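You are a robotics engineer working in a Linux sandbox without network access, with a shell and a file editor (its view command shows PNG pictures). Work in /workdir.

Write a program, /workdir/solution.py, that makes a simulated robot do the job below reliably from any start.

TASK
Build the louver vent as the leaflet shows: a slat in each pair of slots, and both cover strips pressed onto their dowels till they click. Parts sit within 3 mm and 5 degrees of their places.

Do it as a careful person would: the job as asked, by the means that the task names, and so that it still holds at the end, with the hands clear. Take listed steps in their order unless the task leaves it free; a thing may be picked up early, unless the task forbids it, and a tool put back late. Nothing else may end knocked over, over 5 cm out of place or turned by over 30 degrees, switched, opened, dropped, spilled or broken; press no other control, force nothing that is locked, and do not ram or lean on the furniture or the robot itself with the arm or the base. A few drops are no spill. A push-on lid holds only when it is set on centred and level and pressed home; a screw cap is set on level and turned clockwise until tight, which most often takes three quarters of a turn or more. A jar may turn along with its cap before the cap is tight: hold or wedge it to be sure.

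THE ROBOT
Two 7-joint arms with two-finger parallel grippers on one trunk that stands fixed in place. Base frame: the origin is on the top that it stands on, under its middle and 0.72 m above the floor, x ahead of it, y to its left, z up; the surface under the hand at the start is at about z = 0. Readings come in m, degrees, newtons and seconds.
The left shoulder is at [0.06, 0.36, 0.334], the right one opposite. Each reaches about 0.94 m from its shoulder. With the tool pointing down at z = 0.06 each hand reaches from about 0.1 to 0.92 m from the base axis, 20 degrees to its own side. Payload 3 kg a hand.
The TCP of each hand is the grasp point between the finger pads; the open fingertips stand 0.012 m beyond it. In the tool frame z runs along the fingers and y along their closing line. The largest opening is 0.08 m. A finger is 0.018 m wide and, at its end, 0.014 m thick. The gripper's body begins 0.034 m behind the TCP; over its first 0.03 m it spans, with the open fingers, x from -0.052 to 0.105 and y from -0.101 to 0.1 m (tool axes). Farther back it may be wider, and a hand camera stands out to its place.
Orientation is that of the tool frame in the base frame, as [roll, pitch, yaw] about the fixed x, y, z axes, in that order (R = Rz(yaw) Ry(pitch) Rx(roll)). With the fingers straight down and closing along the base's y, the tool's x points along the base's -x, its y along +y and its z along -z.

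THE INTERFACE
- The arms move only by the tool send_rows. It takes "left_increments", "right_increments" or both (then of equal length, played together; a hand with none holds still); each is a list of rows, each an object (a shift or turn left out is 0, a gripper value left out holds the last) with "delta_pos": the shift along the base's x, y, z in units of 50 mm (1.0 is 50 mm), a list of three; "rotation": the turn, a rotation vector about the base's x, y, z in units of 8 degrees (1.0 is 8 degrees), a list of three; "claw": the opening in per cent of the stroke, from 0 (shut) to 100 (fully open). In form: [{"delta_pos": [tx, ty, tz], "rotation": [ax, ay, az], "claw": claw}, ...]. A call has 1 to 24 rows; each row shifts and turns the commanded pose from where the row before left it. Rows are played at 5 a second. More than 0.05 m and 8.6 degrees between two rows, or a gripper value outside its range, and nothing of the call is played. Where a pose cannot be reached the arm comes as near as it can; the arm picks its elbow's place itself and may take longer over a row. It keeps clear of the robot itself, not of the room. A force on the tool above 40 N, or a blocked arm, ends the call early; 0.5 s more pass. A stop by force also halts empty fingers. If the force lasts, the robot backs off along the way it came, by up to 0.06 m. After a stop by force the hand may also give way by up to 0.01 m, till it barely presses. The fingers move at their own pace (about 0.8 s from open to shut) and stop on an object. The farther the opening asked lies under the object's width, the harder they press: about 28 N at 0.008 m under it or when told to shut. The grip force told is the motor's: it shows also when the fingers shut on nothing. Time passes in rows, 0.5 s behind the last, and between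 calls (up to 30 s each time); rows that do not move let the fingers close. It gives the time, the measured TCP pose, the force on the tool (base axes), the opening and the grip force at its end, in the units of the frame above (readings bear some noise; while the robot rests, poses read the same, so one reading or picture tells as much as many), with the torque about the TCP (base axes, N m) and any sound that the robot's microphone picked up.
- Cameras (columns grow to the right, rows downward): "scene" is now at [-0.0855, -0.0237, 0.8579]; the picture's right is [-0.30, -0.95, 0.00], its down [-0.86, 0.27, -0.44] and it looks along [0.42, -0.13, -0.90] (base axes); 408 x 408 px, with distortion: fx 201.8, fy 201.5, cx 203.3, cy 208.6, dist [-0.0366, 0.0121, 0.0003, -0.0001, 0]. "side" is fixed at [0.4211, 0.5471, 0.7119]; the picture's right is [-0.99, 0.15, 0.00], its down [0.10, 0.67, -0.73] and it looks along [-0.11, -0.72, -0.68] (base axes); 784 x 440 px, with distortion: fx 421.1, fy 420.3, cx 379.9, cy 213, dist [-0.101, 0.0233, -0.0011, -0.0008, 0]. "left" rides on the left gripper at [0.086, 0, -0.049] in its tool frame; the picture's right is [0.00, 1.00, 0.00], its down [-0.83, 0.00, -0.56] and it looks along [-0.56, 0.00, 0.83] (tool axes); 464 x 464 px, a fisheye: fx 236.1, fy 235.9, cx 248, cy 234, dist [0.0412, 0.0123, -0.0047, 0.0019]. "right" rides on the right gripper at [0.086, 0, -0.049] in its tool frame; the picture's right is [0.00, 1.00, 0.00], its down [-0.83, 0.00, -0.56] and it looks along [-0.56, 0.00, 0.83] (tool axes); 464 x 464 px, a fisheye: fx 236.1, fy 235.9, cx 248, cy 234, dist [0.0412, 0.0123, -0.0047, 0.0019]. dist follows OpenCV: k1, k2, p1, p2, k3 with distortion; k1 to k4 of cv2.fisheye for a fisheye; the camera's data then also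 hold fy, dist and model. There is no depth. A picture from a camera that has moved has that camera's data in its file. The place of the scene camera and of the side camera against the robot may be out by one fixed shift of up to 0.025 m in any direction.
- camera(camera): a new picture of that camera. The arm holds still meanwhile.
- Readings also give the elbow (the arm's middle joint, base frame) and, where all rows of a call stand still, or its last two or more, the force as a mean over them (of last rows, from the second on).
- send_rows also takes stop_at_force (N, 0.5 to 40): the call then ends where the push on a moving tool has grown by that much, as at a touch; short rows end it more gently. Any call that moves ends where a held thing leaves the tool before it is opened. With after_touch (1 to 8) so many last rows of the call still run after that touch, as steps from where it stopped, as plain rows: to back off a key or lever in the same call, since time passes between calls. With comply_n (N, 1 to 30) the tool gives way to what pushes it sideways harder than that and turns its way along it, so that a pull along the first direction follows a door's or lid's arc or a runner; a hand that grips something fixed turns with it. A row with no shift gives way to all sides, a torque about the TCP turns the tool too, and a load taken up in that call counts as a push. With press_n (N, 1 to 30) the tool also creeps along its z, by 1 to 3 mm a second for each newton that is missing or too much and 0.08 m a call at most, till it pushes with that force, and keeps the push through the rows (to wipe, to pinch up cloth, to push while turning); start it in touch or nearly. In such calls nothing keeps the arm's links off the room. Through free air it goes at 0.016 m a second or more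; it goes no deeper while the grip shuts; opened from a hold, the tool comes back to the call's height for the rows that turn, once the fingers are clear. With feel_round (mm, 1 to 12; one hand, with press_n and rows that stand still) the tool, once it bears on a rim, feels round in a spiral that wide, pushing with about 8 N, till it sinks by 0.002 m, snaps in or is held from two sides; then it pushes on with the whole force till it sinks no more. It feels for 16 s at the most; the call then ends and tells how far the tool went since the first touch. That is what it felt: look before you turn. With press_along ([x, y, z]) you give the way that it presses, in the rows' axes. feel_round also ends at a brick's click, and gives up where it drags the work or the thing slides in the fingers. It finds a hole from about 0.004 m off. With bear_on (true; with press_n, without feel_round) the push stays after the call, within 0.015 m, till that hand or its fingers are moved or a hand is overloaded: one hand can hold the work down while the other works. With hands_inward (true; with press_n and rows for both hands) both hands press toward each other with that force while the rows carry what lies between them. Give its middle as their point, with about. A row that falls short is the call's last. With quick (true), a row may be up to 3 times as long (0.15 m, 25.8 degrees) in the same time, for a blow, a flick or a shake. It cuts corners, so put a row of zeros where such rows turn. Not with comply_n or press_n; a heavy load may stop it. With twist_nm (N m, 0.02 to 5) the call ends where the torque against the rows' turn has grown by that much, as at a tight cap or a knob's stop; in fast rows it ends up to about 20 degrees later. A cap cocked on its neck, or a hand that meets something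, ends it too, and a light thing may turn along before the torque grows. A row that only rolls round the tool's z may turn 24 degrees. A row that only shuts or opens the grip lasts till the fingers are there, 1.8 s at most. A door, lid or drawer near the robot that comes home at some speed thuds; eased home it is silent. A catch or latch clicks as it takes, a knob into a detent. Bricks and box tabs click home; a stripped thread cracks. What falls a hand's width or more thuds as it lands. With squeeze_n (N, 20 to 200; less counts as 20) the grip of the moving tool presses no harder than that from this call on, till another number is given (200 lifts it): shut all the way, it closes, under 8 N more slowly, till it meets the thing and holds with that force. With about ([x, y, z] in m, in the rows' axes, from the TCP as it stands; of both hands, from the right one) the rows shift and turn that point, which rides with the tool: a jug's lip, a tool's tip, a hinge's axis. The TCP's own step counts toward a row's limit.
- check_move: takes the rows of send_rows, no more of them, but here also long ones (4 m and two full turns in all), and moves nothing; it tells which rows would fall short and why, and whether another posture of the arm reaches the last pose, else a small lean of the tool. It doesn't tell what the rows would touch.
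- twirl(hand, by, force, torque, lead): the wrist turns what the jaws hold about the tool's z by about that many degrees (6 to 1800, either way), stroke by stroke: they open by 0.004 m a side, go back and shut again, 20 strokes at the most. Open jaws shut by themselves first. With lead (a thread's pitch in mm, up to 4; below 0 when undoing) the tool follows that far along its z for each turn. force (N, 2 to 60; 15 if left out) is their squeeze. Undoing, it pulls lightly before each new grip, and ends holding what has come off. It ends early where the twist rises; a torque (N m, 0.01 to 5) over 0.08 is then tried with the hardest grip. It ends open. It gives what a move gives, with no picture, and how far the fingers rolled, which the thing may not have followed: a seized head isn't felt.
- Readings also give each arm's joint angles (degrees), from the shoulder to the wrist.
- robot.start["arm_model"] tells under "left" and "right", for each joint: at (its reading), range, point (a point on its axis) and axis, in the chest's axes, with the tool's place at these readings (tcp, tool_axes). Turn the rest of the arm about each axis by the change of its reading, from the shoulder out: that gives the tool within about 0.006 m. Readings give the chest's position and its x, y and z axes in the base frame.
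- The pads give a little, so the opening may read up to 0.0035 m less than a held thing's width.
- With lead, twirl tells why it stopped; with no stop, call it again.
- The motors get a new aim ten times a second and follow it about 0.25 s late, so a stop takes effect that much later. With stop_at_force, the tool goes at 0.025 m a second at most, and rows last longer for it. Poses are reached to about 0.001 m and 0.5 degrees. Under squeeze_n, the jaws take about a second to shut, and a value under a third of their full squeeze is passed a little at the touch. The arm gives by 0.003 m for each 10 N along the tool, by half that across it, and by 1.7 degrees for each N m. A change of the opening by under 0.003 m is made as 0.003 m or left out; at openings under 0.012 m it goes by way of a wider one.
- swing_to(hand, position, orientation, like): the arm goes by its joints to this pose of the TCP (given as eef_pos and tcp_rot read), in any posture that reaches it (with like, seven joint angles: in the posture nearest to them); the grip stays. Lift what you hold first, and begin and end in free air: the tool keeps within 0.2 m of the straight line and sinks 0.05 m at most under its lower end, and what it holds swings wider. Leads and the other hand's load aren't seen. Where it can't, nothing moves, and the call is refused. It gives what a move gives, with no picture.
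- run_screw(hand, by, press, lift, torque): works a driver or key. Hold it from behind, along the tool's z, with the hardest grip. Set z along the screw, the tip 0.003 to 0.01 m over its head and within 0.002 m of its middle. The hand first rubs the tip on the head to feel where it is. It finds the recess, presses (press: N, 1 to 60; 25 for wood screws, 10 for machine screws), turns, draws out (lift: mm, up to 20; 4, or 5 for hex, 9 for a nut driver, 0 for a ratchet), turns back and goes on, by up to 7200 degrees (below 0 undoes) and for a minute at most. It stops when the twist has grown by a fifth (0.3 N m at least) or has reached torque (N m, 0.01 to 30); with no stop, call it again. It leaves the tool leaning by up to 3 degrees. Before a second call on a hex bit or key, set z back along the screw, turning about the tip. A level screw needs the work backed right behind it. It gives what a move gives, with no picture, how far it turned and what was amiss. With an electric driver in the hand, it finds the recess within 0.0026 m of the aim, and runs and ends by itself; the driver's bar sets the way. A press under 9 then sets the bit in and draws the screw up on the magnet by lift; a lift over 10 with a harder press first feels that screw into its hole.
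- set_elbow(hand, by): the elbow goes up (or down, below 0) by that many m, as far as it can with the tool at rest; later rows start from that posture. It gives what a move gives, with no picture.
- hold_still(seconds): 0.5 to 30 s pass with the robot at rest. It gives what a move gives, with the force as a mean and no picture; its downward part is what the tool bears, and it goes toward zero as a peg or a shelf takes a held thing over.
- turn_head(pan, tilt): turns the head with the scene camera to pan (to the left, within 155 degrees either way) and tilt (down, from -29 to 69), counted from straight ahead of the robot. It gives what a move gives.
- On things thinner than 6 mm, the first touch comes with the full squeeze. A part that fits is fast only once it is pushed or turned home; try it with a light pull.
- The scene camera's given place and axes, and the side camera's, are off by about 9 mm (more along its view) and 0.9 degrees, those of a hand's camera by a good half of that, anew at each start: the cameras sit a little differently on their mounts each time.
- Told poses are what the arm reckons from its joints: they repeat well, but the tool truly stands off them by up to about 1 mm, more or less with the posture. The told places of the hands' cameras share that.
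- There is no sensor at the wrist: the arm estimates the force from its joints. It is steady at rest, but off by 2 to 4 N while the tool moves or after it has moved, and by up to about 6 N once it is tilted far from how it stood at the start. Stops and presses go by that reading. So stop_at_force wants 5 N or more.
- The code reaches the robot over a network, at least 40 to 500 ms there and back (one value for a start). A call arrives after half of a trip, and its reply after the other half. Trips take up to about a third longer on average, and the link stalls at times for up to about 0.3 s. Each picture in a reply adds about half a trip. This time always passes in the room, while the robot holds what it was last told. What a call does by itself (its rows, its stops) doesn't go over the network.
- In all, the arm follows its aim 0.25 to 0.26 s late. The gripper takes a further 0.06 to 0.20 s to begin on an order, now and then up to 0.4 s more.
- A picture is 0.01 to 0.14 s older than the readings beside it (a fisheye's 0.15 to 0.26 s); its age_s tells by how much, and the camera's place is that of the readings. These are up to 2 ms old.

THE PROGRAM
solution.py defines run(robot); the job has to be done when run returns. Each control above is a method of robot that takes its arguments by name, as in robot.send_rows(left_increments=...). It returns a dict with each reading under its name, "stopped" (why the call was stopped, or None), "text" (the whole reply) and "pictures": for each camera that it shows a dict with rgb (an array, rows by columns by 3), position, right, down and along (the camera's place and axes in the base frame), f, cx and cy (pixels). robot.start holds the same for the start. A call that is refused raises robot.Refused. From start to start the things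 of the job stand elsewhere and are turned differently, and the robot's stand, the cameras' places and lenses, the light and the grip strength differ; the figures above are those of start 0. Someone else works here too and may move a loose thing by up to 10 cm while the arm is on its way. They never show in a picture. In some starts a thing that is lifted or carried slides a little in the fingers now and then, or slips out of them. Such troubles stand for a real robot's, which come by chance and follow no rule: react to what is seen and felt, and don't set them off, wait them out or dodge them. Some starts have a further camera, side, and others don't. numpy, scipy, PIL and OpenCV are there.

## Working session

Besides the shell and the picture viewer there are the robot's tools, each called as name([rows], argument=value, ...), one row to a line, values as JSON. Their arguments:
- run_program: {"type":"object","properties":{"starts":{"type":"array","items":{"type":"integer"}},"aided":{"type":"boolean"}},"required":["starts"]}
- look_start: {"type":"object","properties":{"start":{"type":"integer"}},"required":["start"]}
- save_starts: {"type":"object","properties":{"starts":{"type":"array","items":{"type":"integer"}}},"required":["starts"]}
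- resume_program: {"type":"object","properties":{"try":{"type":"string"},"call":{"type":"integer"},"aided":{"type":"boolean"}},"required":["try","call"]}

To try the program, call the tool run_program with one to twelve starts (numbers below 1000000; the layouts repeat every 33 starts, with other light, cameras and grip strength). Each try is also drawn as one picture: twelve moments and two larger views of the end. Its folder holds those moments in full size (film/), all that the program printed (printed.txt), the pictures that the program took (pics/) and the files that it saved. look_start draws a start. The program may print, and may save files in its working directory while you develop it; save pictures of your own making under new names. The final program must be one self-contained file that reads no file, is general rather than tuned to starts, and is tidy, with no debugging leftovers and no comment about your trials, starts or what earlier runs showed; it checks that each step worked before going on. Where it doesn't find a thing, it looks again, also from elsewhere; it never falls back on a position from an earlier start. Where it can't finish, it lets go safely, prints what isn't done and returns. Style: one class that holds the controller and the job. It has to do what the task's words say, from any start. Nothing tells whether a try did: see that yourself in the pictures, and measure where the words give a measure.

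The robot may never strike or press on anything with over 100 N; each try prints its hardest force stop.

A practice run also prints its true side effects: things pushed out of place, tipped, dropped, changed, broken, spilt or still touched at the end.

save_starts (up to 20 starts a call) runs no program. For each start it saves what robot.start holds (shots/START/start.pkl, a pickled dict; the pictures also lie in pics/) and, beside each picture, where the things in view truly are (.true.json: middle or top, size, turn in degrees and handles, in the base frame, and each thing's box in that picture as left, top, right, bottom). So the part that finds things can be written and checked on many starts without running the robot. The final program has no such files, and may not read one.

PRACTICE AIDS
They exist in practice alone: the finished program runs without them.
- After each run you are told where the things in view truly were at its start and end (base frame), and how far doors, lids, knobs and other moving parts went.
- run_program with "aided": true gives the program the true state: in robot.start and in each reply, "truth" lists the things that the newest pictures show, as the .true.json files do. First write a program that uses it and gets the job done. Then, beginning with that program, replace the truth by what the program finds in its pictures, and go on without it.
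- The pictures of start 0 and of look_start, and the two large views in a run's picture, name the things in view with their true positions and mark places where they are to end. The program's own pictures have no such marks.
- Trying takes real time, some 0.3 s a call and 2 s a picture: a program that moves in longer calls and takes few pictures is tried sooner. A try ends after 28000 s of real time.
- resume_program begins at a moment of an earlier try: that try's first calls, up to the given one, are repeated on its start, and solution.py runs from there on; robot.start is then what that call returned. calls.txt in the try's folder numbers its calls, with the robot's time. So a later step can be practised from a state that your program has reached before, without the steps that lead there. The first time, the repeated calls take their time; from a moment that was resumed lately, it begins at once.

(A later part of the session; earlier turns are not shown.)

```bash
cd /workdir && cat src/40_vision.py
```

```text
    # ---------------------------------------------------------------- pictures

    def look(self, hand):
        """A new picture from a hand, once that has stood still for longer than a picture is old."""
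        self.send(hand, [{}])
        picture = self.robot.camera(camera=hand)["pictures"][hand]
        return self.develop(hand, picture, self.tool(hand), self.opening(hand))

    def develop(self, hand, picture, tool, opening):
        """Maps of how red (like the bench), brown (like a slat) and light a picture is, and of what the hand leaves in sight."""
        view = SimpleNamespace(hand=hand, tool=tool, lens=picture, rgb=picture["rgb"].astype(np.float32))
        rows, columns = np.indices(view.rgb.shape[:2])
        across, down = (columns - picture["cx"]) / picture["f"], (rows - picture["cy"]) / picture["fy"]
        view.clear = ((np.hypot(across, down) < 1.07) & (down < 0.70 - 0.23 * across ** 2)).astype(np.uint8)
        for side in (-1, 1):
            for near, far, top, bottom in ((0.0, 0.016, -0.007, 0.012), (0.008, 0.029, -0.040, -0.006)):
                corners = list(itertools.product((-0.01, 0.01), side * (opening / 2 + np.array([near, far])), (top, bottom)))
                self.hide(view, carry(tool, corners))
        r, g, b = np.log(cv2.GaussianBlur(view.rgb, (0, 0), 0.7) + 6).transpose(2, 0, 1)
        red, brown = r - 2 * g + b, g - b
        if hand not in self.bench_colour:
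            bench = (view.clear > 0) & (red > np.percentile(red[view.clear > 0], 75))
            self.bench_colour[hand] = np.median(red[bench]), np.median(brown[bench])
        bench_red, bench_brown = self.bench_colour[hand]
        view.red, view.brown, view.light = 1 + (red - bench_red) / 0.45, (brown - bench_brown) / 0.35, g
        view.tone = np.dstack([0.5 * view.red, 0.7 * view.brown, view.light])
        return view

    def hide(self, view, corners):
        outline = cv2.convexHull(np.round(self.project(view, corners)).astype(np.int32))
        cv2.fillConvexPoly(view.clear, outline, 0)
        cv2.polylines(view.clear, [outline], True, 0, 5)

    def camera(self, view):
        return view.tool @ self.mount[view.hand]

    def project(self, view, points, camera=None):
        local = carry(inv(self.camera(view) if camera is None else camera), points)
        radius = np.hypot(local[..., 0], local[..., 1]) + 1e-12
        angle, lens = np.arctan2(radius, local[..., 2]), view.lens
        bent = angle * np.polyval([*lens["dist"][::-1], 1], np.minimum(angle, 1.4) ** 2)
        return local[..., :2] * (bent / radius)[..., None] * (lens["f"], lens["fy"]) + (lens["cx"], lens["cy"])

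    @staticmethod
    def sample(image, pixels):
        pixels = pixels.astype(np.float32)
        return cv2.remap(image, pixels[..., 0], pixels[..., 1], cv2.INTER_LINEAR)

    # ---------------------------------------------------------------- finding things by their colours

    def overhead(self, views, centre, size, cell):
        """The views' maps laid out on a level square round a centre; the nearest camera counts most."""
        steps = (np.arange(size) - (size - 1) / 2) * cell
        points = centre + np.stack([*np.meshgrid(steps, steps), np.zeros((size, size))], axis=-1)
        total, weights = 0, 1e-9
        for view in views:
            pixels = self.project(view, points)
            distance = np.linalg.norm(points - self.camera(view)[:3, 3], axis=-1, keepdims=True)
            weight = self.sample(view.clear, pixels)[..., None] * distance ** -12
            yellow = (cv2.blur(view.brown, (3, 3)) > 1.25) & (view.light > np.median(view.light))
            brown = np.clip(view.brown, 0, 1) * (1 - cv2.dilate(yellow.astype(np.uint8), np.ones((7, 7))))
            maps = [np.clip(view.red, 0, 1), brown, view.light, np.ones_like(view.red)]
            total, weights = total + weight * self.sample(np.dstack(maps), pixels), weights + weight
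        return (total / weights).astype(np.float32)

    def search(self, views, centre, reach, cell, angles, score, least, size):
        """Slides and turns a pattern of patches over the overhead maps; gives its best places as (score, pose), apart by size."""
        inner, margin = 2 * round(reach / cell) + 1, round((size[0] / 2 + 0.04) / cell)
        count = inner + 2 * margin
        maps, middle, found = self.overhead(views, centre, count, cell), (count - 1) / 2, []
        for angle in angles:
            turned = cv2.warpAffine(maps, cv2.getRotationMatrix2D((middle, middle), angle, 1), (count, count))

            @functools.cache
            def means(length, width):
                sums = cv2.split(cv2.blur(turned, tuple(2 * int(side / cell / 2) + 1 for side in (length, width))))
                return [total / (sums[3] + 1e-3) for total in sums[:3]] + [sums[3]]

            def patch(length, width, along=0.0, across=0.0):
                row, column = margin + round(across / cell), margin + round(along / cell)
                red, brown, light, seen = (mean[row:row + inner, column:column + inner] for mean in means(length, width))
                return SimpleNamespace(red=red, brown=brown, light=light, seen=seen)

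            scores = score(patch)
            for row, column in np.argwhere((scores > least) & (scores == cv2.dilate(scores, np.ones((7, 7))))) + margin:
                if math.hypot(row - middle, column - middle) * cell < reach:
                    place = shift(*centre) @ turn("z", angle) @ shift((column - middle) * cell, (row - middle) * cell)
                    found.append((float(scores[row - margin, column - margin]), place))
        kept = []
        for value, place in sorted(found, key=lambda item: -item[0]):
            if not any((np.abs(carry(inv(other), place[:3, 3])[:2]) < size).all() for _, other in kept):
                kept.append((value, place))
        return kept

    @staticmethod
    def frame_score(patch):
        sides = [patch(0.32, 0.028, across=s * 0.098) for s in (-1, 1)] + [patch(0.028, 0.18, along=s * 0.168) for s in (-1, 1)]
        inside = patch(0.26, 0.12)
        return inside.red - np.max([side.red + 1 - side.seen for side in sides], axis=0) - np.mean([side.red for side in sides], axis=0)

    @staticmethod
    def stand_score(patch):
        parts = [patch(0.07, 0.045, along, across) for along in (-0.035, 0.035) for across in (-0.022, 0.022)]
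        return np.min([np.minimum(part.brown, 1 - part.red) * part.seen for part in parts], axis=0)

    @staticmethod
    def strip_score(patch):
        def step(inner, outer):
            return np.clip(inner.light - outer.light, -0.6, 0.6) * np.minimum(inner.seen, outer.seen)

        thirds = []
        for along in (-0.105, 0.0, 0.105):
            top = patch(0.105, 0.021, along)
            sides = [step(top, patch(0.105, 0.004, along, s * 0.019)) for s in (-1, 1)]
            thirds.append((np.min(sides, axis=0) + np.mean(sides, axis=0)) / 2 - 0.5 * top.brown - top.red)
        ends = [step(patch(0.012, 0.018, s * 0.152), patch(0.012, 0.018, s * 0.169)) for s in (-1, 1)]
        return (np.min(thirds, axis=0) + np.mean(thirds, axis=0)) / 2 + 0.3 * np.sum(ends, axis=0)

    @staticmethod
    def slat_score(patch):
        def wood(p):
            return np.exp(p.light) * p.brown

        top = patch(0.15, 0.004)
        level = wood(top) + 5
        ridge = [1 - wood(patch(0.15, 0.002, across=s * 0.006)) / level for s in (-1, 1)]
        tips = [(wood(patch(0.008, 0.004, s * 0.072)) - wood(patch(0.008, 0.004, s * 0.084))) / level for s in (-1, 1)]
        brown = np.min([patch(0.05, 0.004, along).brown for along in (-0.05, 0.0, 0.05)], axis=0)
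        return np.minimum(brown, 0.8) * (np.min(ridge, axis=0) + np.mean(ridge, axis=0) + np.clip(tips, -1, 1).mean(axis=0))

    @staticmethod
    def lying_score(size, patch):
        def step(inner, outer):
            return np.minimum(np.abs(inner.light - outer.light) + np.abs(inner.brown - outer.brown) + outer.red - inner.red, 0.6)

        x, y = size[0] / 2, size[1] / 2
        steps = [step(*(patch(0.6 * x, 0.004, along * x, s * (y + gap)) for gap in (-0.006, 0.005)))
                 for along in (-0.65, 0, 0.65) for s in (-1, 1)]
        steps += [step(*(patch(0.004, y, s * (x + gap)) for gap in (-0.01, 0.008))) for s in (-1, 1)]
        middle = patch(1.8 * x, y)
        off_colour = np.maximum(0.6 - middle.brown if size == FLAT else middle.brown - 0.3, 0)
        return (np.mean(steps, axis=0) - middle.red - off_colour) * middle.seen

    # ---------------------------------------------------------------- measuring things by their edges

    @staticmethod
    def edge(start, end, count, inward):
        """Points of a straight edge, each with the edge's direction and the side on which the part lies."""
        start, along = np.array(start, float), np.subtract(end, start)
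        return [(start + along * (i + 0.5) / count, along / np.linalg.norm(along), inward) for i in range(count)]

    def frame_edges(self):
        (x_out, y_out), (x_in, y_in), z, edges = FRAME_OUT, FRAME_IN, FRAME_TOP, []
        for s in (-1, 1):
            edges += self.edge((s * x_out, -y_out, z), (s * x_out, y_out, z), 30, (-s, 0, 0))
            edges += self.edge((-x_out, s * y_out, z), (x_out, s * y_out, z), 50, (0, -s, 0))
            edges += self.edge((s * x_in, -y_in, z), (s * x_in, y_in, z), 25, (s, 0, 0))
            for slot in range(SLOTS):
                high = FIRST_MOUTH - slot * SLOT_PITCH + MOUTH / 2
                low = high - MOUTH
                edges += self.edge((low - 0.002, s * y_in, z), (high - SLOT_PITCH + 0.002, s * y_in, z), 4, (0, s, 0))
                edges += self.edge((low + 0.0015, s * SLOT_BACK, z), (low + 0.005, s * SLOT_BACK, z), 2, (0, s, 0))
                for x, side in ((low, -1), (high, 1)):
                    edges += self.edge((x, s * (y_in + 0.002), z), (x, s * (SLOT_BACK - 0.002), z), 2, (side, 0, 0))
        return np.array(edges)

    def strip_edges(self):
        x, y, edges = STRIP[0] / 2, STRIP[1] / 2, []
        for s in (-1, 1):
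            edges += self.edge((-x, s * y, 0), (x, s * y, 0), 60, (0, -s, 0))
        for angle in np.linspace(0, 2 * np.pi, 24, endpoint=False):
            out = np.array([math.cos(angle), math.sin(angle), 0])
            edges.append((HOLE / 2 * out + (DOWEL_X, 0, 0), (-out[1], out[0], 0), out))
        return np.array(edges)

    def outline(self, view, pose, size, counts=(12, 50)):
        """The outline of a chamfered part, as a view shows it at this pose."""
        eye, edges = carry(inv(pose), self.camera(view)[:3, 3]), []
        for (axis, count), s in itertools.product(enumerate(counts), (-1, 1)):
            half, out, along = size[axis] / 2, s * np.eye(3)[axis], np.eye(3)[1 - axis] * (size[1 - axis] / 2 - CHAMFER)
            corners = (half - CHAMFER, 0), (half, CHAMFER), (half, size[2] - CHAMFER), (half - CHAMFER, size[2])
            reach, depth = max(corners, key=lambda corner: math.atan2(corner[0] - eye @ out, corner[1] - eye[2]))
            middle = reach * out + (0, 0, depth)
            edges += self.edge(middle - along, middle + along, count, -out)
        return np.array(edges)

    def contrast(self, view, poses, edges, reach):
        """How much the colour changes within reach (pixels) across each edge point, for each of many poses."""
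        points, along = (edges[:, k] @ poses[:, :3, :3].transpose(0, 2, 1) for k in (0, 1))
        points = points + poses[:, None, :3, 3]
        at = self.project(view, points)
        normals = (self.project(view, points + 1e-4 * along) - at)[..., ::-1] * (1, -1)
        normals *= reach / (np.linalg.norm(normals, axis=2, keepdims=True) + 1e-12)
        change = self.sample(view.tone, at + normals) - self.sample(view.tone, at - normals)
        return np.linalg.norm(change, axis=2) * self.sample(view.clear, at)

    def trace(self, view, image, pixels, normals, spans):
        """How far along its normal from each pixel the image steps up most, and whether it does so clearly."""
        steps = np.arange(-2 * math.ceil(spans.max()) - 7, 2 * math.ceil(spans.max()) + 8) / 2
        line, sideways = pixels[:, None] + steps[:, None] * normals[:, None], (normals[:, ::-1] * (1, -1))[:, None]

        def rise(picture):
            profile = sum(self.sample(picture, line + k * sideways) for k in (-1, 0, 1)) / 3
            return profile[:, 4:] - profile[:, :-4]

        kind, colour, steps = rise(image), np.linalg.norm(rise(view.rgb), axis=2), steps[2:-2]
        clear = self.sample(view.clear, line)[:, 2:-2]
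        best = np.argmax(kind * clear * np.exp(-(steps / spans[:, None]) ** 4), axis=1)
        colour = colour * (np.abs(steps - steps[best][:, None]) < 2.1)
        weight = np.maximum(colour - 0.6 * colour.max(axis=1, keepdims=True), 0) + 1e-9
        return (weight * steps).sum(axis=1) / weight.sum(axis=1), kind[np.arange(len(best)), best] > 0.06

    def fit(self, views, edges, channel, pose, doubt, mount_doubt=(0, 0)):
        """Moves a pose, by about its doubt (3 shifts, 3 turns), till the edges lie on steps of a channel in the views.

        Gives the pose, the change of the camera's mount and the share of the edges in sight that were met:
        of those along the model or of those across it, whichever is less.
        """
        scale = np.r_[doubt[:3], np.radians(doubt[3:]), [mount_doubt[0]] * 3, [math.radians(mount_doubt[1])] * 3]
        change, met = np.zeros(12), 0.0

        def pixels(view, points, values):
            return self.project(view, carry(pose @ nudge((values * scale)[:6]), points), self.camera(view) @ nudge((values * scale)[6:]))

        for trust in (1.0, 0.7, 0.45, 0.3, 0.15, 0.07, 0.0, 0.0):
            found = []
            for view in views:
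                points, along, inward = edges[self.sample(view.clear, pixels(view, edges[:, 0], change)[None])[0] > 0].transpose(1, 0, 2)
                if not len(points):
                    continue
                at = pixels(view, points, change)
                normals = (pixels(view, points + 1e-4 * along, change) - at)[:, ::-1] * (1, -1)
                normals *= np.sign(((pixels(view, points + 1e-4 * inward, change) - at) * normals).sum(axis=1, keepdims=True))
                normals /= np.linalg.norm(normals, axis=1, keepdims=True) + 1e-12
                slopes = np.stack([((pixels(view, points, change + 0.01 * unit) - at) * normals).sum(axis=1) * 100 for unit in np.eye(12)], axis=1)
                spans = np.minimum(2.5 + 2.5 * trust * np.linalg.norm(slopes, axis=1), 70)
                misses, good = self.trace(view, channel[0] * view.brown + channel[1] * view.light, at, normals, spans)
                found.append(np.column_stack([slopes, misses, spans, good, np.abs(inward[:, 0]) > 0.5]))
            if not found:
                break
            table = np.concatenate(found)
            slopes, (misses, spans, good, across), step = table[:, :12], table[:, 12:].T, np.zeros(12)
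            for _ in range(8):
                weights = 0.1 * good / ((spans / 8) ** 2 + (misses - slopes @ step) ** 2)
                step = np.linalg.solve(slopes.T * weights @ slopes + np.eye(12), slopes.T * weights @ misses - change)
            hits = good * (np.abs(misses - slopes @ step) < 0.9)
            change, met = change + step, min(hits @ group / max(group.sum(), 6) for group in (across, 1 - across))
        return SimpleNamespace(pose=pose @ nudge((change * scale)[:6]), met=met, mount=nudge((change * scale)[6:]))

    def likeness(self, views, poses, size, reach):
        """How well each of many like poses of a lying part agrees with the views: steps all round it, plain wood within."""
        face = np.array(list(itertools.product(np.linspace(-0.47, 0.47, 9) * size[0], np.array([-0.38, 0, 0.38]) * size[1], [0])))
        points, scores = face @ poses[:, :3, :3].transpose(0, 2, 1) + poses[:, None, :3, 3], []
        for view in views:
            edges, pixels = self.outline(view, poses[0], size, (4, 12)), self.project(view, points)
            in_sight = self.sample(view.clear, self.project(view, carry(poses[0], edges[:, 0]))[None]).reshape(-1, 4).all(axis=1)
            if in_sight.sum() < 5:
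                continue
            steps = np.minimum(self.contrast(view, poses, edges, reach), 0.6).reshape(len(poses), -1, 4).mean(axis=2)[:, in_sight]
            tones = self.sample(view.tone, pixels[:, self.sample(view.clear, pixels[:1])[0] > 0])
            uneven = np.linalg.norm((tones - np.median(tones, axis=1, keepdims=True)) * (1, 1, 0.5), axis=2)
            red, brown = tones[..., 0] / 0.5, tones[..., 1] / 0.7
            off_colour = np.maximum(red - 0.3, 0) + np.maximum(0.5 - brown if size == FLAT else brown - 0.35, 0)
            scores.append(steps.mean(axis=1) + 0.5 * steps.min(axis=1) - (uneven + off_colour).mean(axis=1))
        sunk = np.minimum(points[..., 2].min(axis=1) - size[2] / 2, 0)
        return sum(scores) / max(len(scores), 2) + 50 * sunk

    def climb(self, views, size, pose):
        """The likest pose of a lying part near a rough one, as (likeness, pose), by ever finer random trials."""
        poses = pose[None]
        for spread in np.geomspace(1, 0.04, 12):
            steps = self.chance.normal(size=(250, 6)) * spread * (0.006, 0.004, 0.01, 0.3, 0.015 / size[0], 0.005 / size[0])
            trials = np.concatenate([poses, poses[self.chance.integers(len(poses), size=len(steps))] @ nudge(steps)])
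            scores = self.likeness(views, trials, size, 1.2 + 4 * spread)
            poses = trials[np.argsort(-scores)[:12]]
        return float(scores.max()), poses[0]
```

```bash
cd /workdir && sed -n 1,330p src/50_job.py
```

```text
    # ---------------------------------------------------------------- knowing the bench

    def survey(self):
        """Pictures of the whole bench from both raised hands."""
        for hand in HANDS * 2:
            self.park(hand)
        return [self.look(hand) for hand in HANDS]

    def second_look(self, hand):
        """A picture of the bench from over its middle."""
        self.travel(hand, shift(0.36, self.arm[hand].shoulder[1] / 4, 0.42) @ DOWN @ turn("y", 20))
        return self.look(hand)

    def find_frame(self, views):
        for hand in (None, *HANDS):
            if hand:
                views = [self.second_look(hand)]
            for _, place in self.search(views, (0.35, 0, 0.025), 0.5, 0.005, range(0, 180, 4), self.frame_score, 0.45, (0.3, 0.2)):
                self.frame = at_height(place, 0)
                return
        raise GiveUp("the frame was not found")

    def calibrate(self, hand):
        """Measures the frame, and how the camera sits on the hand, from several sides."""
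        ahead = shift(*self.frame[:3, 3]) @ turn("z", heading(self.away()))
        side, views = np.sign(self.arm[hand].shoulder[1]), []
        for x, y, z, yaw, roll in ((0, 0, 0.24, 0, 0), (0, 0.05, 0.14, -40, 0), (0, -0.05, 0.14, 40, 0), (0, 0.07, 0.125, 0, -25)):
            pose = ahead @ shift(x, side * y, z) @ turn("z", side * yaw + self.chance.uniform(-5, 5)) @ turn("x", side * roll) @ DOWN @ turn("y", 10)
            if self.strain(hand, pose) < math.inf and self.travel(hand, pose):
                views.append(self.look(hand))
        angles, mount = heading(self.frame[:, 0]) + np.arange(-6, 7), self.mount[hand]
        found = views and self.search(views[:1], carry(self.frame, (0, 0, 0.025)), 0.05, 0.002, angles, self.frame_score, 0.3, (0.3, 0.2))
        if found:
            fit = max((self.align(views, mount, at_height(found[0][1], 0) @ turn("z", flip)) for flip in (0, 180)), key=lambda f: f.met)
            self.mount[hand] = fit.mount if fit.met > 0.72 else mount
            if fit.met > 0.72:
                self.frame = self.frames[hand] = fit.pose

    def align(self, views, mount, place):
        """Fits the frame from a rough place, and the camera's mount along with it."""
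        hand, edges = views[0].hand, self.frame_edges()
        self.mount[hand] = mount
        sight = carry(place, (0, 0, FRAME_TOP)) - self.camera(views[0])[:3, 3]
        starts = [shift(*(0.004 * self.away() - depth * sight / sight[2])) @ place for depth in np.arange(-0.02, 0.031, 0.005)]
        fit = max((self.fit(views[:1], edges, PALE, start, (0.004, 0.004, 0.004, 0.7, 0.7, 1)) for start in starts), key=lambda f: f.met)
        self.mount[hand] = inv(views[0].tool) @ raised(self.camera(views[0]), -fit.pose[2, 3])
        for doubt in (0.003, 0.001):
            level = shift(*fit.pose[:2, 3]) @ turn("z", heading(fit.pose[:, 0]))
            fit = self.fit(views, edges, PALE, level, (doubt, doubt, 0.0001, 0.02, 0.02, 100 * doubt), (doubt, 170 * doubt))
            fit.mount = self.mount[hand] = self.mount[hand] @ fit.mount
        return fit

    def outline_bench(self, views):
        size, cell, centre = 201, 0.01, np.array([0.35, 0.0, 0.0])
        red = (self.overhead(views, centre, size, cell)[..., 0] > 0.6).astype(np.uint8)
        patches = cv2.findContours(cv2.morphologyEx(red, cv2.MORPH_OPEN, np.ones((3, 3))), cv2.RETR_EXTERNAL, cv2.CHAIN_APPROX_NONE)[0]
        points = np.concatenate([patch for patch in patches if cv2.contourArea(patch) > 100])
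        self.bench = ((cv2.convexHull(points) - (size - 1) / 2) * cell + centre[:2]).astype(np.float32)

    def on_bench(self, pose):
        """Whether a place is on the bench, and neither on the frame nor on the leaflet behind it."""
        x, y = (pose[:3, 3] - self.frame[:3, 3]) @ np.column_stack([self.frame[:3, 0], self.away()])
        taken = abs(x) < 0.2 and abs(y) < 0.13 or abs(x) < 0.35 and y > 0.14
        return not taken and cv2.pointPolygonTest(self.bench, tuple(pose[:2, 3]), True) > 0.02

    def list_slats(self, views):
        stands = self.search(views, (0.35, 0, 0.035), 0.7, 0.008, range(0, 180, 15), self.stand_score, 0.15, (0.14, 0.14))
        self.slats = []
        for stand in [stand for _, stand in stands if self.on_bench(stand)][:2]:
            centre = at_height(stand, SLAT_TOP)[:3, 3]
            for _, place in self.search(views, centre, 0.15, 0.0015, range(0, 180, 3), self.slat_score, 0.42, (0.13, 0.025)):
                if self.on_bench(place) and all(apart(place, known)[0] > 0.025 for known in self.slats):
                    self.slats.append(place @ DOWN)
        self.grooves = self.grooves or list(self.slats)

    def list_strips(self, views):
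        found = self.search(views, (0.3, 0, STRIP[2]), 0.7, 0.004, range(0, 180, 2), self.strip_score, 0.7, (0.3, 0.024))
        self.strips = [place @ DOWN for _, place in found if self.on_bench(place)][:2 - len(self.covers)]

    def search_again(self, parts, lister):
        """Lists parts anew if none is known, from the raised hands and then from over the middle."""
        for hand in (None, *HANDS):
            if not parts():
                lister([self.second_look(hand)] if hand else self.survey())
        return bool(parts())

    def obstacles(self, centre, spared=None):
        """Points of the bench and of all that is known to stand on it near a centre, but for one part."""
        top, ahead = raised(self.frame, FRAME_TOP) @ DOWN, shift(*self.frame[:3, 3]) @ turn("z", heading(self.away()))
        (x_out, y_out), (x_in, y_in) = FRAME_OUT, FRAME_IN
        blocks = [(shift(*centre[:2]), (0.3, 0.3, 0)), (ahead @ shift(0.14) @ turn("y", 20), (0, 0.7, 0.28))]
        for s in (-1, 1):
            blocks += [(top @ shift(0, s * (y_in + y_out) / 2), (2 * x_out, y_out - y_in, FRAME_TOP)),
                       (top @ shift(s * (x_in + x_out) / 2), (x_out - x_in, 2 * y_in, FRAME_TOP)),
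                       (top @ shift(0, s * (y_out + 0.012), 0.016), (2 * x_out + 0.048, 0.024, 0.02)),
                       (top @ shift(s * (x_out + 0.012), 0, 0.016), (0.024, 2 * y_out, 0.02))]
            blocks += [(top @ shift(x, s * DOWEL_Y, FRAME_TOP - DOWEL_TOP), (0.006, 0.006, 0.011)) for x in (-DOWEL_X, DOWEL_X)]
        blocks += [(at_height(groove, z), (0.1, width, z)) for groove in self.grooves for width, z in ((0.04, 0.012), (0.018, 0.024))]
        blocks += [(slat, SLAT) for slat in self.slats + self.slats_in()] + [(strip, STRIP) for strip in self.strips + self.covers]
        points = np.concatenate([block(pose, size) for pose, size in blocks if pose is not spared])
        return points[np.linalg.norm(points - centre, axis=1) < 0.26]

    @staticmethod
    def clearance(tool, size, points):
        """The least gap between the points and the hand, as that comes in along its z and shuts on a part."""
        x, y, z = carry(inv(tool), points).T
        boxes = [(-0.034, 0.034, -1, 0.101, -0.034), (-0.052, 0.105, -1, 0.03, -0.034)]
        boxes += [(-0.009, 0.009, 0.58 * size[1], OPENING[size] / 2 + thickness, reach)
                  for thickness, reach in ((0.0145, FINGERTIP - 0.005), (0.022, -0.006), (0.029, -0.016))]
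        return min(np.max([left - x, x - right, inner - np.abs(y), np.abs(y) - outer, z - reach], axis=0).min()
                   for left, right, inner, outer, reach in boxes)

    # ---------------------------------------------------------------- taking a part

    def choose(self, parts, size, places):
        """The easiest way to bring one of the parts to its place: which hand, and where on the part it grips."""
        options, best = [], SimpleNamespace(cost=math.inf)
        for part in parts:
            points = None if size == SLAT else self.obstacles(part[:3, 3], part)
            for (rank, grip), flip in itertools.product(GRIPS[size], (0, 180)):
                grasp = part @ turn("z", flip) @ inv(grip)
                gap = math.inf if points is None else self.clearance(grasp, size, points)
                for hand in self.frames if gap > -0.001 else ():
                    misses = [apart(pose, grasp) for tried, pose in self.barred if tried == hand]
                    effort = rank + 400 * max(0.003 - gap, 0) + 0.2 * (hand in self.parked)
                    effort += 2 * sum(distance < 0.006 and rotation < 5 for distance, rotation in misses)
                    options += [SimpleNamespace(cost=effort + extra + np.dot(apart(grasp @ grip, place), (2, 1 / 150)),
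                                                hand=hand, part=part, size=size, grip=grip, grasp=grasp, place=place)
                                for extra, place in places(hand, grip, part)]
        for option in sorted(options, key=lambda item: item.cost):
            for pose in (option.grasp, option.place @ inv(option.grip)):
                if option.cost < best.cost:
                    option.cost += self.strain(option.hand, pose, at_height(pose, max(pose[2, 3], SWING)))
            if option.cost < best.cost:
                best = option
        return best if best.cost < math.inf else None

    def holds(self, hand, size):
        return abs(self.opening(hand) - size[1] + 0.001) < 0.003

    def fetch(self, plan, locate):
        """Goes over the planned part, measures it and takes it; tells whether it is held."""
        hand, size, back = plan.hand, plan.size, -plan.part[:3, 2]
        self.grip(hand, OPENING[size])
        if self.travel(hand, shift(*HOVER[size] * back) @ plan.grasp):
            part = locate(self.look(hand), plan.grasp @ plan.grip)
            if part is None:
                return False
            plan.grasp, plan.rest = part @ inv(plan.grip), part if size == SLAT else self.shelf(size, plan.grip, plan.place)
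            if self.take(hand, plan.grasp, size, back):
                return True
        self.barred.append((hand, plan.grasp))
        return False

    def take(self, hand, grasp, size, back):
        """Comes down on a part, shuts the fingers and lifts it; lets go again if it is not held."""
        if not self.move(hand, shift(*HOVER[size] * back) @ grasp, shift(*0.025 * back) @ grasp, step=0.02):
            return False
        self.settle(hand, shift(*0.021 * back) @ grasp, 0.001)
        self.move(hand, shift(*-0.021 * back) @ self.aim[hand], step=0.005, stop_at_force=10)
        if apart(self.tool(hand), grasp)[0] < 0.0055:
            self.grip(hand, 0)
            if self.holds(hand, size):
                self.move(hand, shift(*0.02 * back) @ self.aim[hand], step=0.01)
                return True
            self.grip(hand, OPENING[size])
        self.move(hand, shift(*0.03 * back) @ self.aim[hand], step=0.015)
        return False

    def measure_held(self, view, size, grip):
        """How a part sits in the fingers; one that is held off its middle may have swung down."""
        def measure(pose):
            for doubt in ((0.002, 0.0005, 0.003, 0.3, 0.7 + 50 * abs(grip[0, 3]), 0.4), (0.001, 0.0003, 0.002, 0.2, 0.7, 0.2)):
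                edges, channel = (self.strip_edges(), LIGHT) if size == STRIP else (self.outline(view, pose, size), BROWN)
                fit = self.fit([view], edges, channel, pose, doubt)
                pose = fit.pose
            return fit

        fit = measure(view.tool @ grip)
        if fit.met < 0.7 and size != SLAT:
            slides = itertools.product((0, 0.005), np.array([0, 6, 12, 20]) * -np.sign(grip[0, 3]))
            fit = max((measure(view.tool @ turn("y", pitch) @ grip @ shift(z=z)) for z, pitch in slides), key=lambda f: f.met)
        return fit

    def measure_frame(self, view):
        for cover in self.covers:
            self.hide_part(view, cover, STRIP)
        fit = self.fit([view], self.frame_edges(), PALE, self.frames[view.hand], (0.0015, 0.0015, 0.001, 0.25, 0.25, 0.3))
        return fit.pose if fit.met > 0.5 else self.frames[view.hand]

    def hide_part(self, view, pose, size):
        cuts = np.linspace(-size[0] / 2, size[0] / 2, 13)
        for ends in zip(cuts, cuts[1:]):
            self.hide(view, carry(pose, list(itertools.product(ends, (-size[1] / 2, size[1] / 2), (0, size[2])))))

    def present(self, plan, stage):
        """Shows the held part at stage(grip) until a picture confirms how it sits in the fingers; gives that picture."""
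        for _ in range(4):
            view = self.holds(plan.hand, plan.size) and self.look(plan.hand)
            if not self.holds(plan.hand, plan.size):
                break
            fit, before = self.measure_held(view, plan.size, plan.grip), plan.grip
            if fit.met > 0.35:
                plan.grip = inv(view.tool) @ fit.pose
                distance, rotation = apart(plan.grip, before)
                if distance < 0.006 and rotation < 3:
                    self.hide_part(view, fit.pose, plan.size)
                    return view
            self.move(plan.hand, stage(plan.grip) @ shift(0, *self.chance.uniform(-0.003, 0, 2)) @ inv(plan.grip), step=0.01)
        return None

    def shelf(self, size, grip, like):
        """Where a strip or a flat slat can be laid down on the frame, headed about like a given pose."""
        place = shift(*-0.0875 * (size == FLAT) * self.away()) @ raised(self.frame, FRAME_TOP + size[2])
        roll = math.degrees(math.atan2(-grip[1, 2], grip[1, 1]))
        return place @ turn("z", 180 * (like[:3, 0] @ place[:3, 0] > 0)) @ DOWN @ turn("x", roll)

    def lay_down(self, plan):
        """Lays a part that is still held down to be taken anew, and notes where to look for it."""
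        hand = plan.hand
        if self.opening(hand) > 0.003:
            self.bring(plan, raised(plan.rest, 0.025))
        if self.opening(hand) > 0.003:
            self.move(hand, at_height(self.aim[hand], FINGERTIP), step=0.004, stop_at_force=7)
            self.grip(hand, OPENING[plan.size])
        self.lost = (self.tool(hand) @ plan.grip)[:3, 3]

    # ---------------------------------------------------------------- a part that has got away

    def look_round(self, centre):
        """Pictures of a place from above and from three sides."""
        ahead, views = shift(*centre[:2]) @ turn("z", heading(self.away())), []
        beyond = max((centre - self.frame[:3, 3]) @ self.away(), 0)
        poses = [ahead @ shift(0.06 - beyond + x, y, z) @ DOWN @ turn("y", 20)
                 for x, y, z in ((0, 0, 0.22), (0, 0.11, 0.16), (-0.09, 0, 0.16), (0, -0.11, 0.16))]
        hand = min(self.frames, key=lambda h: sum(min(self.strain(h, pose), 3) for pose in poses) + (h in self.parked))
        self.withdraw(hand)
        self.grip(hand, 0.08)
        for pose in poses:
            if self.strain(hand, pose) < math.inf and self.travel(hand, pose):
                views.append(self.look(hand))
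        return views

    def slot_of(self, flat):
        """The empty slot that a slat at this pose has fallen into, or None."""
        for slot in self.empty:
            local = inv(self.home(self.frame, slot) @ shift(z=SLAT[2] / 2)) @ flat @ shift(z=FLAT[2] / 2)
            if (np.abs(local[:3, 3]) < (0.006, 0.004, 0.009)).all() and abs(local[1, 2]) > 0.95 and abs(local[0, 0]) > 0.99:
                return slot
        return None

    def accounted_for(self, size, pose):
        """Whether a part at this pose is one that waits where it is known to or is in its place already."""
        if size == STRIP:
            known, middle, reach = self.covers + self.strips, STRIP[2] / 2, (0.06, 0.012, 0.008)
        else:
            known, middle, reach = self.slats + self.slats_in(), SLAT[2] / 2, (0.04, 0.009, 0.012)
        offsets = [inv(part @ shift(z=middle)) @ pose @ shift(z=size[2] / 2) for part in known]
        return any((np.abs(offset[:3, 3]) < reach).all() and abs(offset[0, 0]) > 0.99 for offset in offsets)

    @staticmethod
    def levelled(size, pose):
        """A pose that is nearly flat on the bench or on the frame, made exactly so."""
        x, y, z = carry(pose, (0, 0, size[2] / 2))
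        for floor in (0, FRAME_TOP):
            if abs(z - floor - size[2] / 2) < 0.003 and pose[2, 2] < -0.97 and abs(pose[2, 0]) < 0.05:
                return shift(x, y, floor + size[2]) @ turn("z", heading(pose[:, 0])) @ turn("x", 180)
        return pose

    def find_stray(self, size, centre):
        """The pose of a slat or strip that lies astray near a centre, or None."""
        views, score = self.look_round(centre), functools.partial(self.lying_score, size)
        seeds = [place @ DOWN for z in (0.008, 0.028, 0.048) if len(views) > 1
                 for _, place in self.search(views[:1], (*centre[:2], z), 0.17, 0.002, range(0, 180, 3), score, 0.1, (0.85 * size[0], 0.008))[:5]]
        if size == FLAT and len(views) > 1:
            seeds += [self.home(self.frame, slot) @ shift(0, SLAT[1] / 2, SLAT[2] / 2) @ turn("x", 90) for slot in self.empty]
        for likeness, pose in sorted((self.climb(views, size, seed) for seed in seeds), key=lambda item: -item[0]):
            if likeness > 0.25 and not self.accounted_for(size, pose):
                return self.levelled(size, pose)
        self.searched.append(centre)
        return None

    def suspect_place(self, size):
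        """The likeliest place on the whole bench for a missing part, among those not searched yet."""
        score = functools.partial(self.lying_score, size)
        for _, place in self.search(self.survey(), (0.35, 0, 0.02), 0.7, 0.005, range(0, 180, 5), score, 0.05, (0.1, 0.1)):
            centre = place[:3, 3]
            in_front = (centre - self.frame[:3, 3]) @ self.away() < 0.16 and cv2.pointPolygonTest(self.bench, tuple(centre[:2]), False) > 0
            if in_front and all(np.linalg.norm((centre - other)[:2]) > 0.06 for other in self.searched):
                return centre
        raise GiveUp("a part is missing")

    def drag(self, size, pose):
        """Draws a part that the fingers cannot get round into the open, under the shut fingertips; gives its new place."""
        spot = shift(*pose[:3, 3]) @ turn("z", heading(pose[:, 0])) @ DOWN
        points = self.obstacles(pose[:3, 3])
        points = points[points[:, 2] > 0.003]

        def crowding(way):
            local = [np.abs(carry(inv(shift(*share * way) @ spot), points)[:, :2]) for share in (0.3, 0.6, 1)]
            return sum((near < (size[0] / 2 + 0.003, size[1] / 2 + 0.02)).all(axis=1).sum() for near in local)

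        way = min((carry(turn("z", angle), 0.045 * spot[:3, 1]) for angle in range(0, 360, 30)), key=crowding)
        plan = self.choose([spot], SPOT, lambda *_: [(0, shift(*way) @ spot @ turn("z", flip)) for flip in (0, 180)])
        if plan is None:
            return None
        self.grip(plan.hand, 0)
        if self.travel(plan.hand, raised(plan.grasp, 0.02)):
            self.move(plan.hand, raised(plan.grasp, -0.01), step=0.003, stop_at_force=6)
            self.bear(plan.hand, self.rows(spot, [shift(*way) @ spot], 0.004, 1), 6)
            self.lift_off(plan.hand)
        return pose[:3, 3] + way

    def locate_stray(self, size, view, expected):
        fit = self.fit([view], self.outline(view, expected, size), BROWN if size == FLAT else LIGHT, expected, (0.001, 0.001, 0.0002, 0.1, 0.1, 0.5))
        return fit.pose if fit.met > 0.4 else expected

    @staticmethod
    def can_offer(grip):
        """Whether a flat slat is held squarely and near an end, which leaves room for the other hand."""
        return abs(grip[0, 3]) > 0.04 and grip[1, 1] > 0.99 and grip[0, 0] > 0.99

    def flat_places(self, hand, grip, flat):
        """Where a flat slat goes: to meet the other hand with one edge, or else onto the frame for a better grip."""
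        if not self.can_offer(grip):
            return [(2.5, self.shelf(FLAT, grip, flat @ turn("z", flip))) for flip in (0, 180)]
        lean = turn("x", -45 * np.sign(self.arm[hand].shoulder[1]))
        return [(0, shift(0.32, 0, 0.16) @ lean @ turn("z", flip) @ DOWN) for flip in (0, 180)]
```

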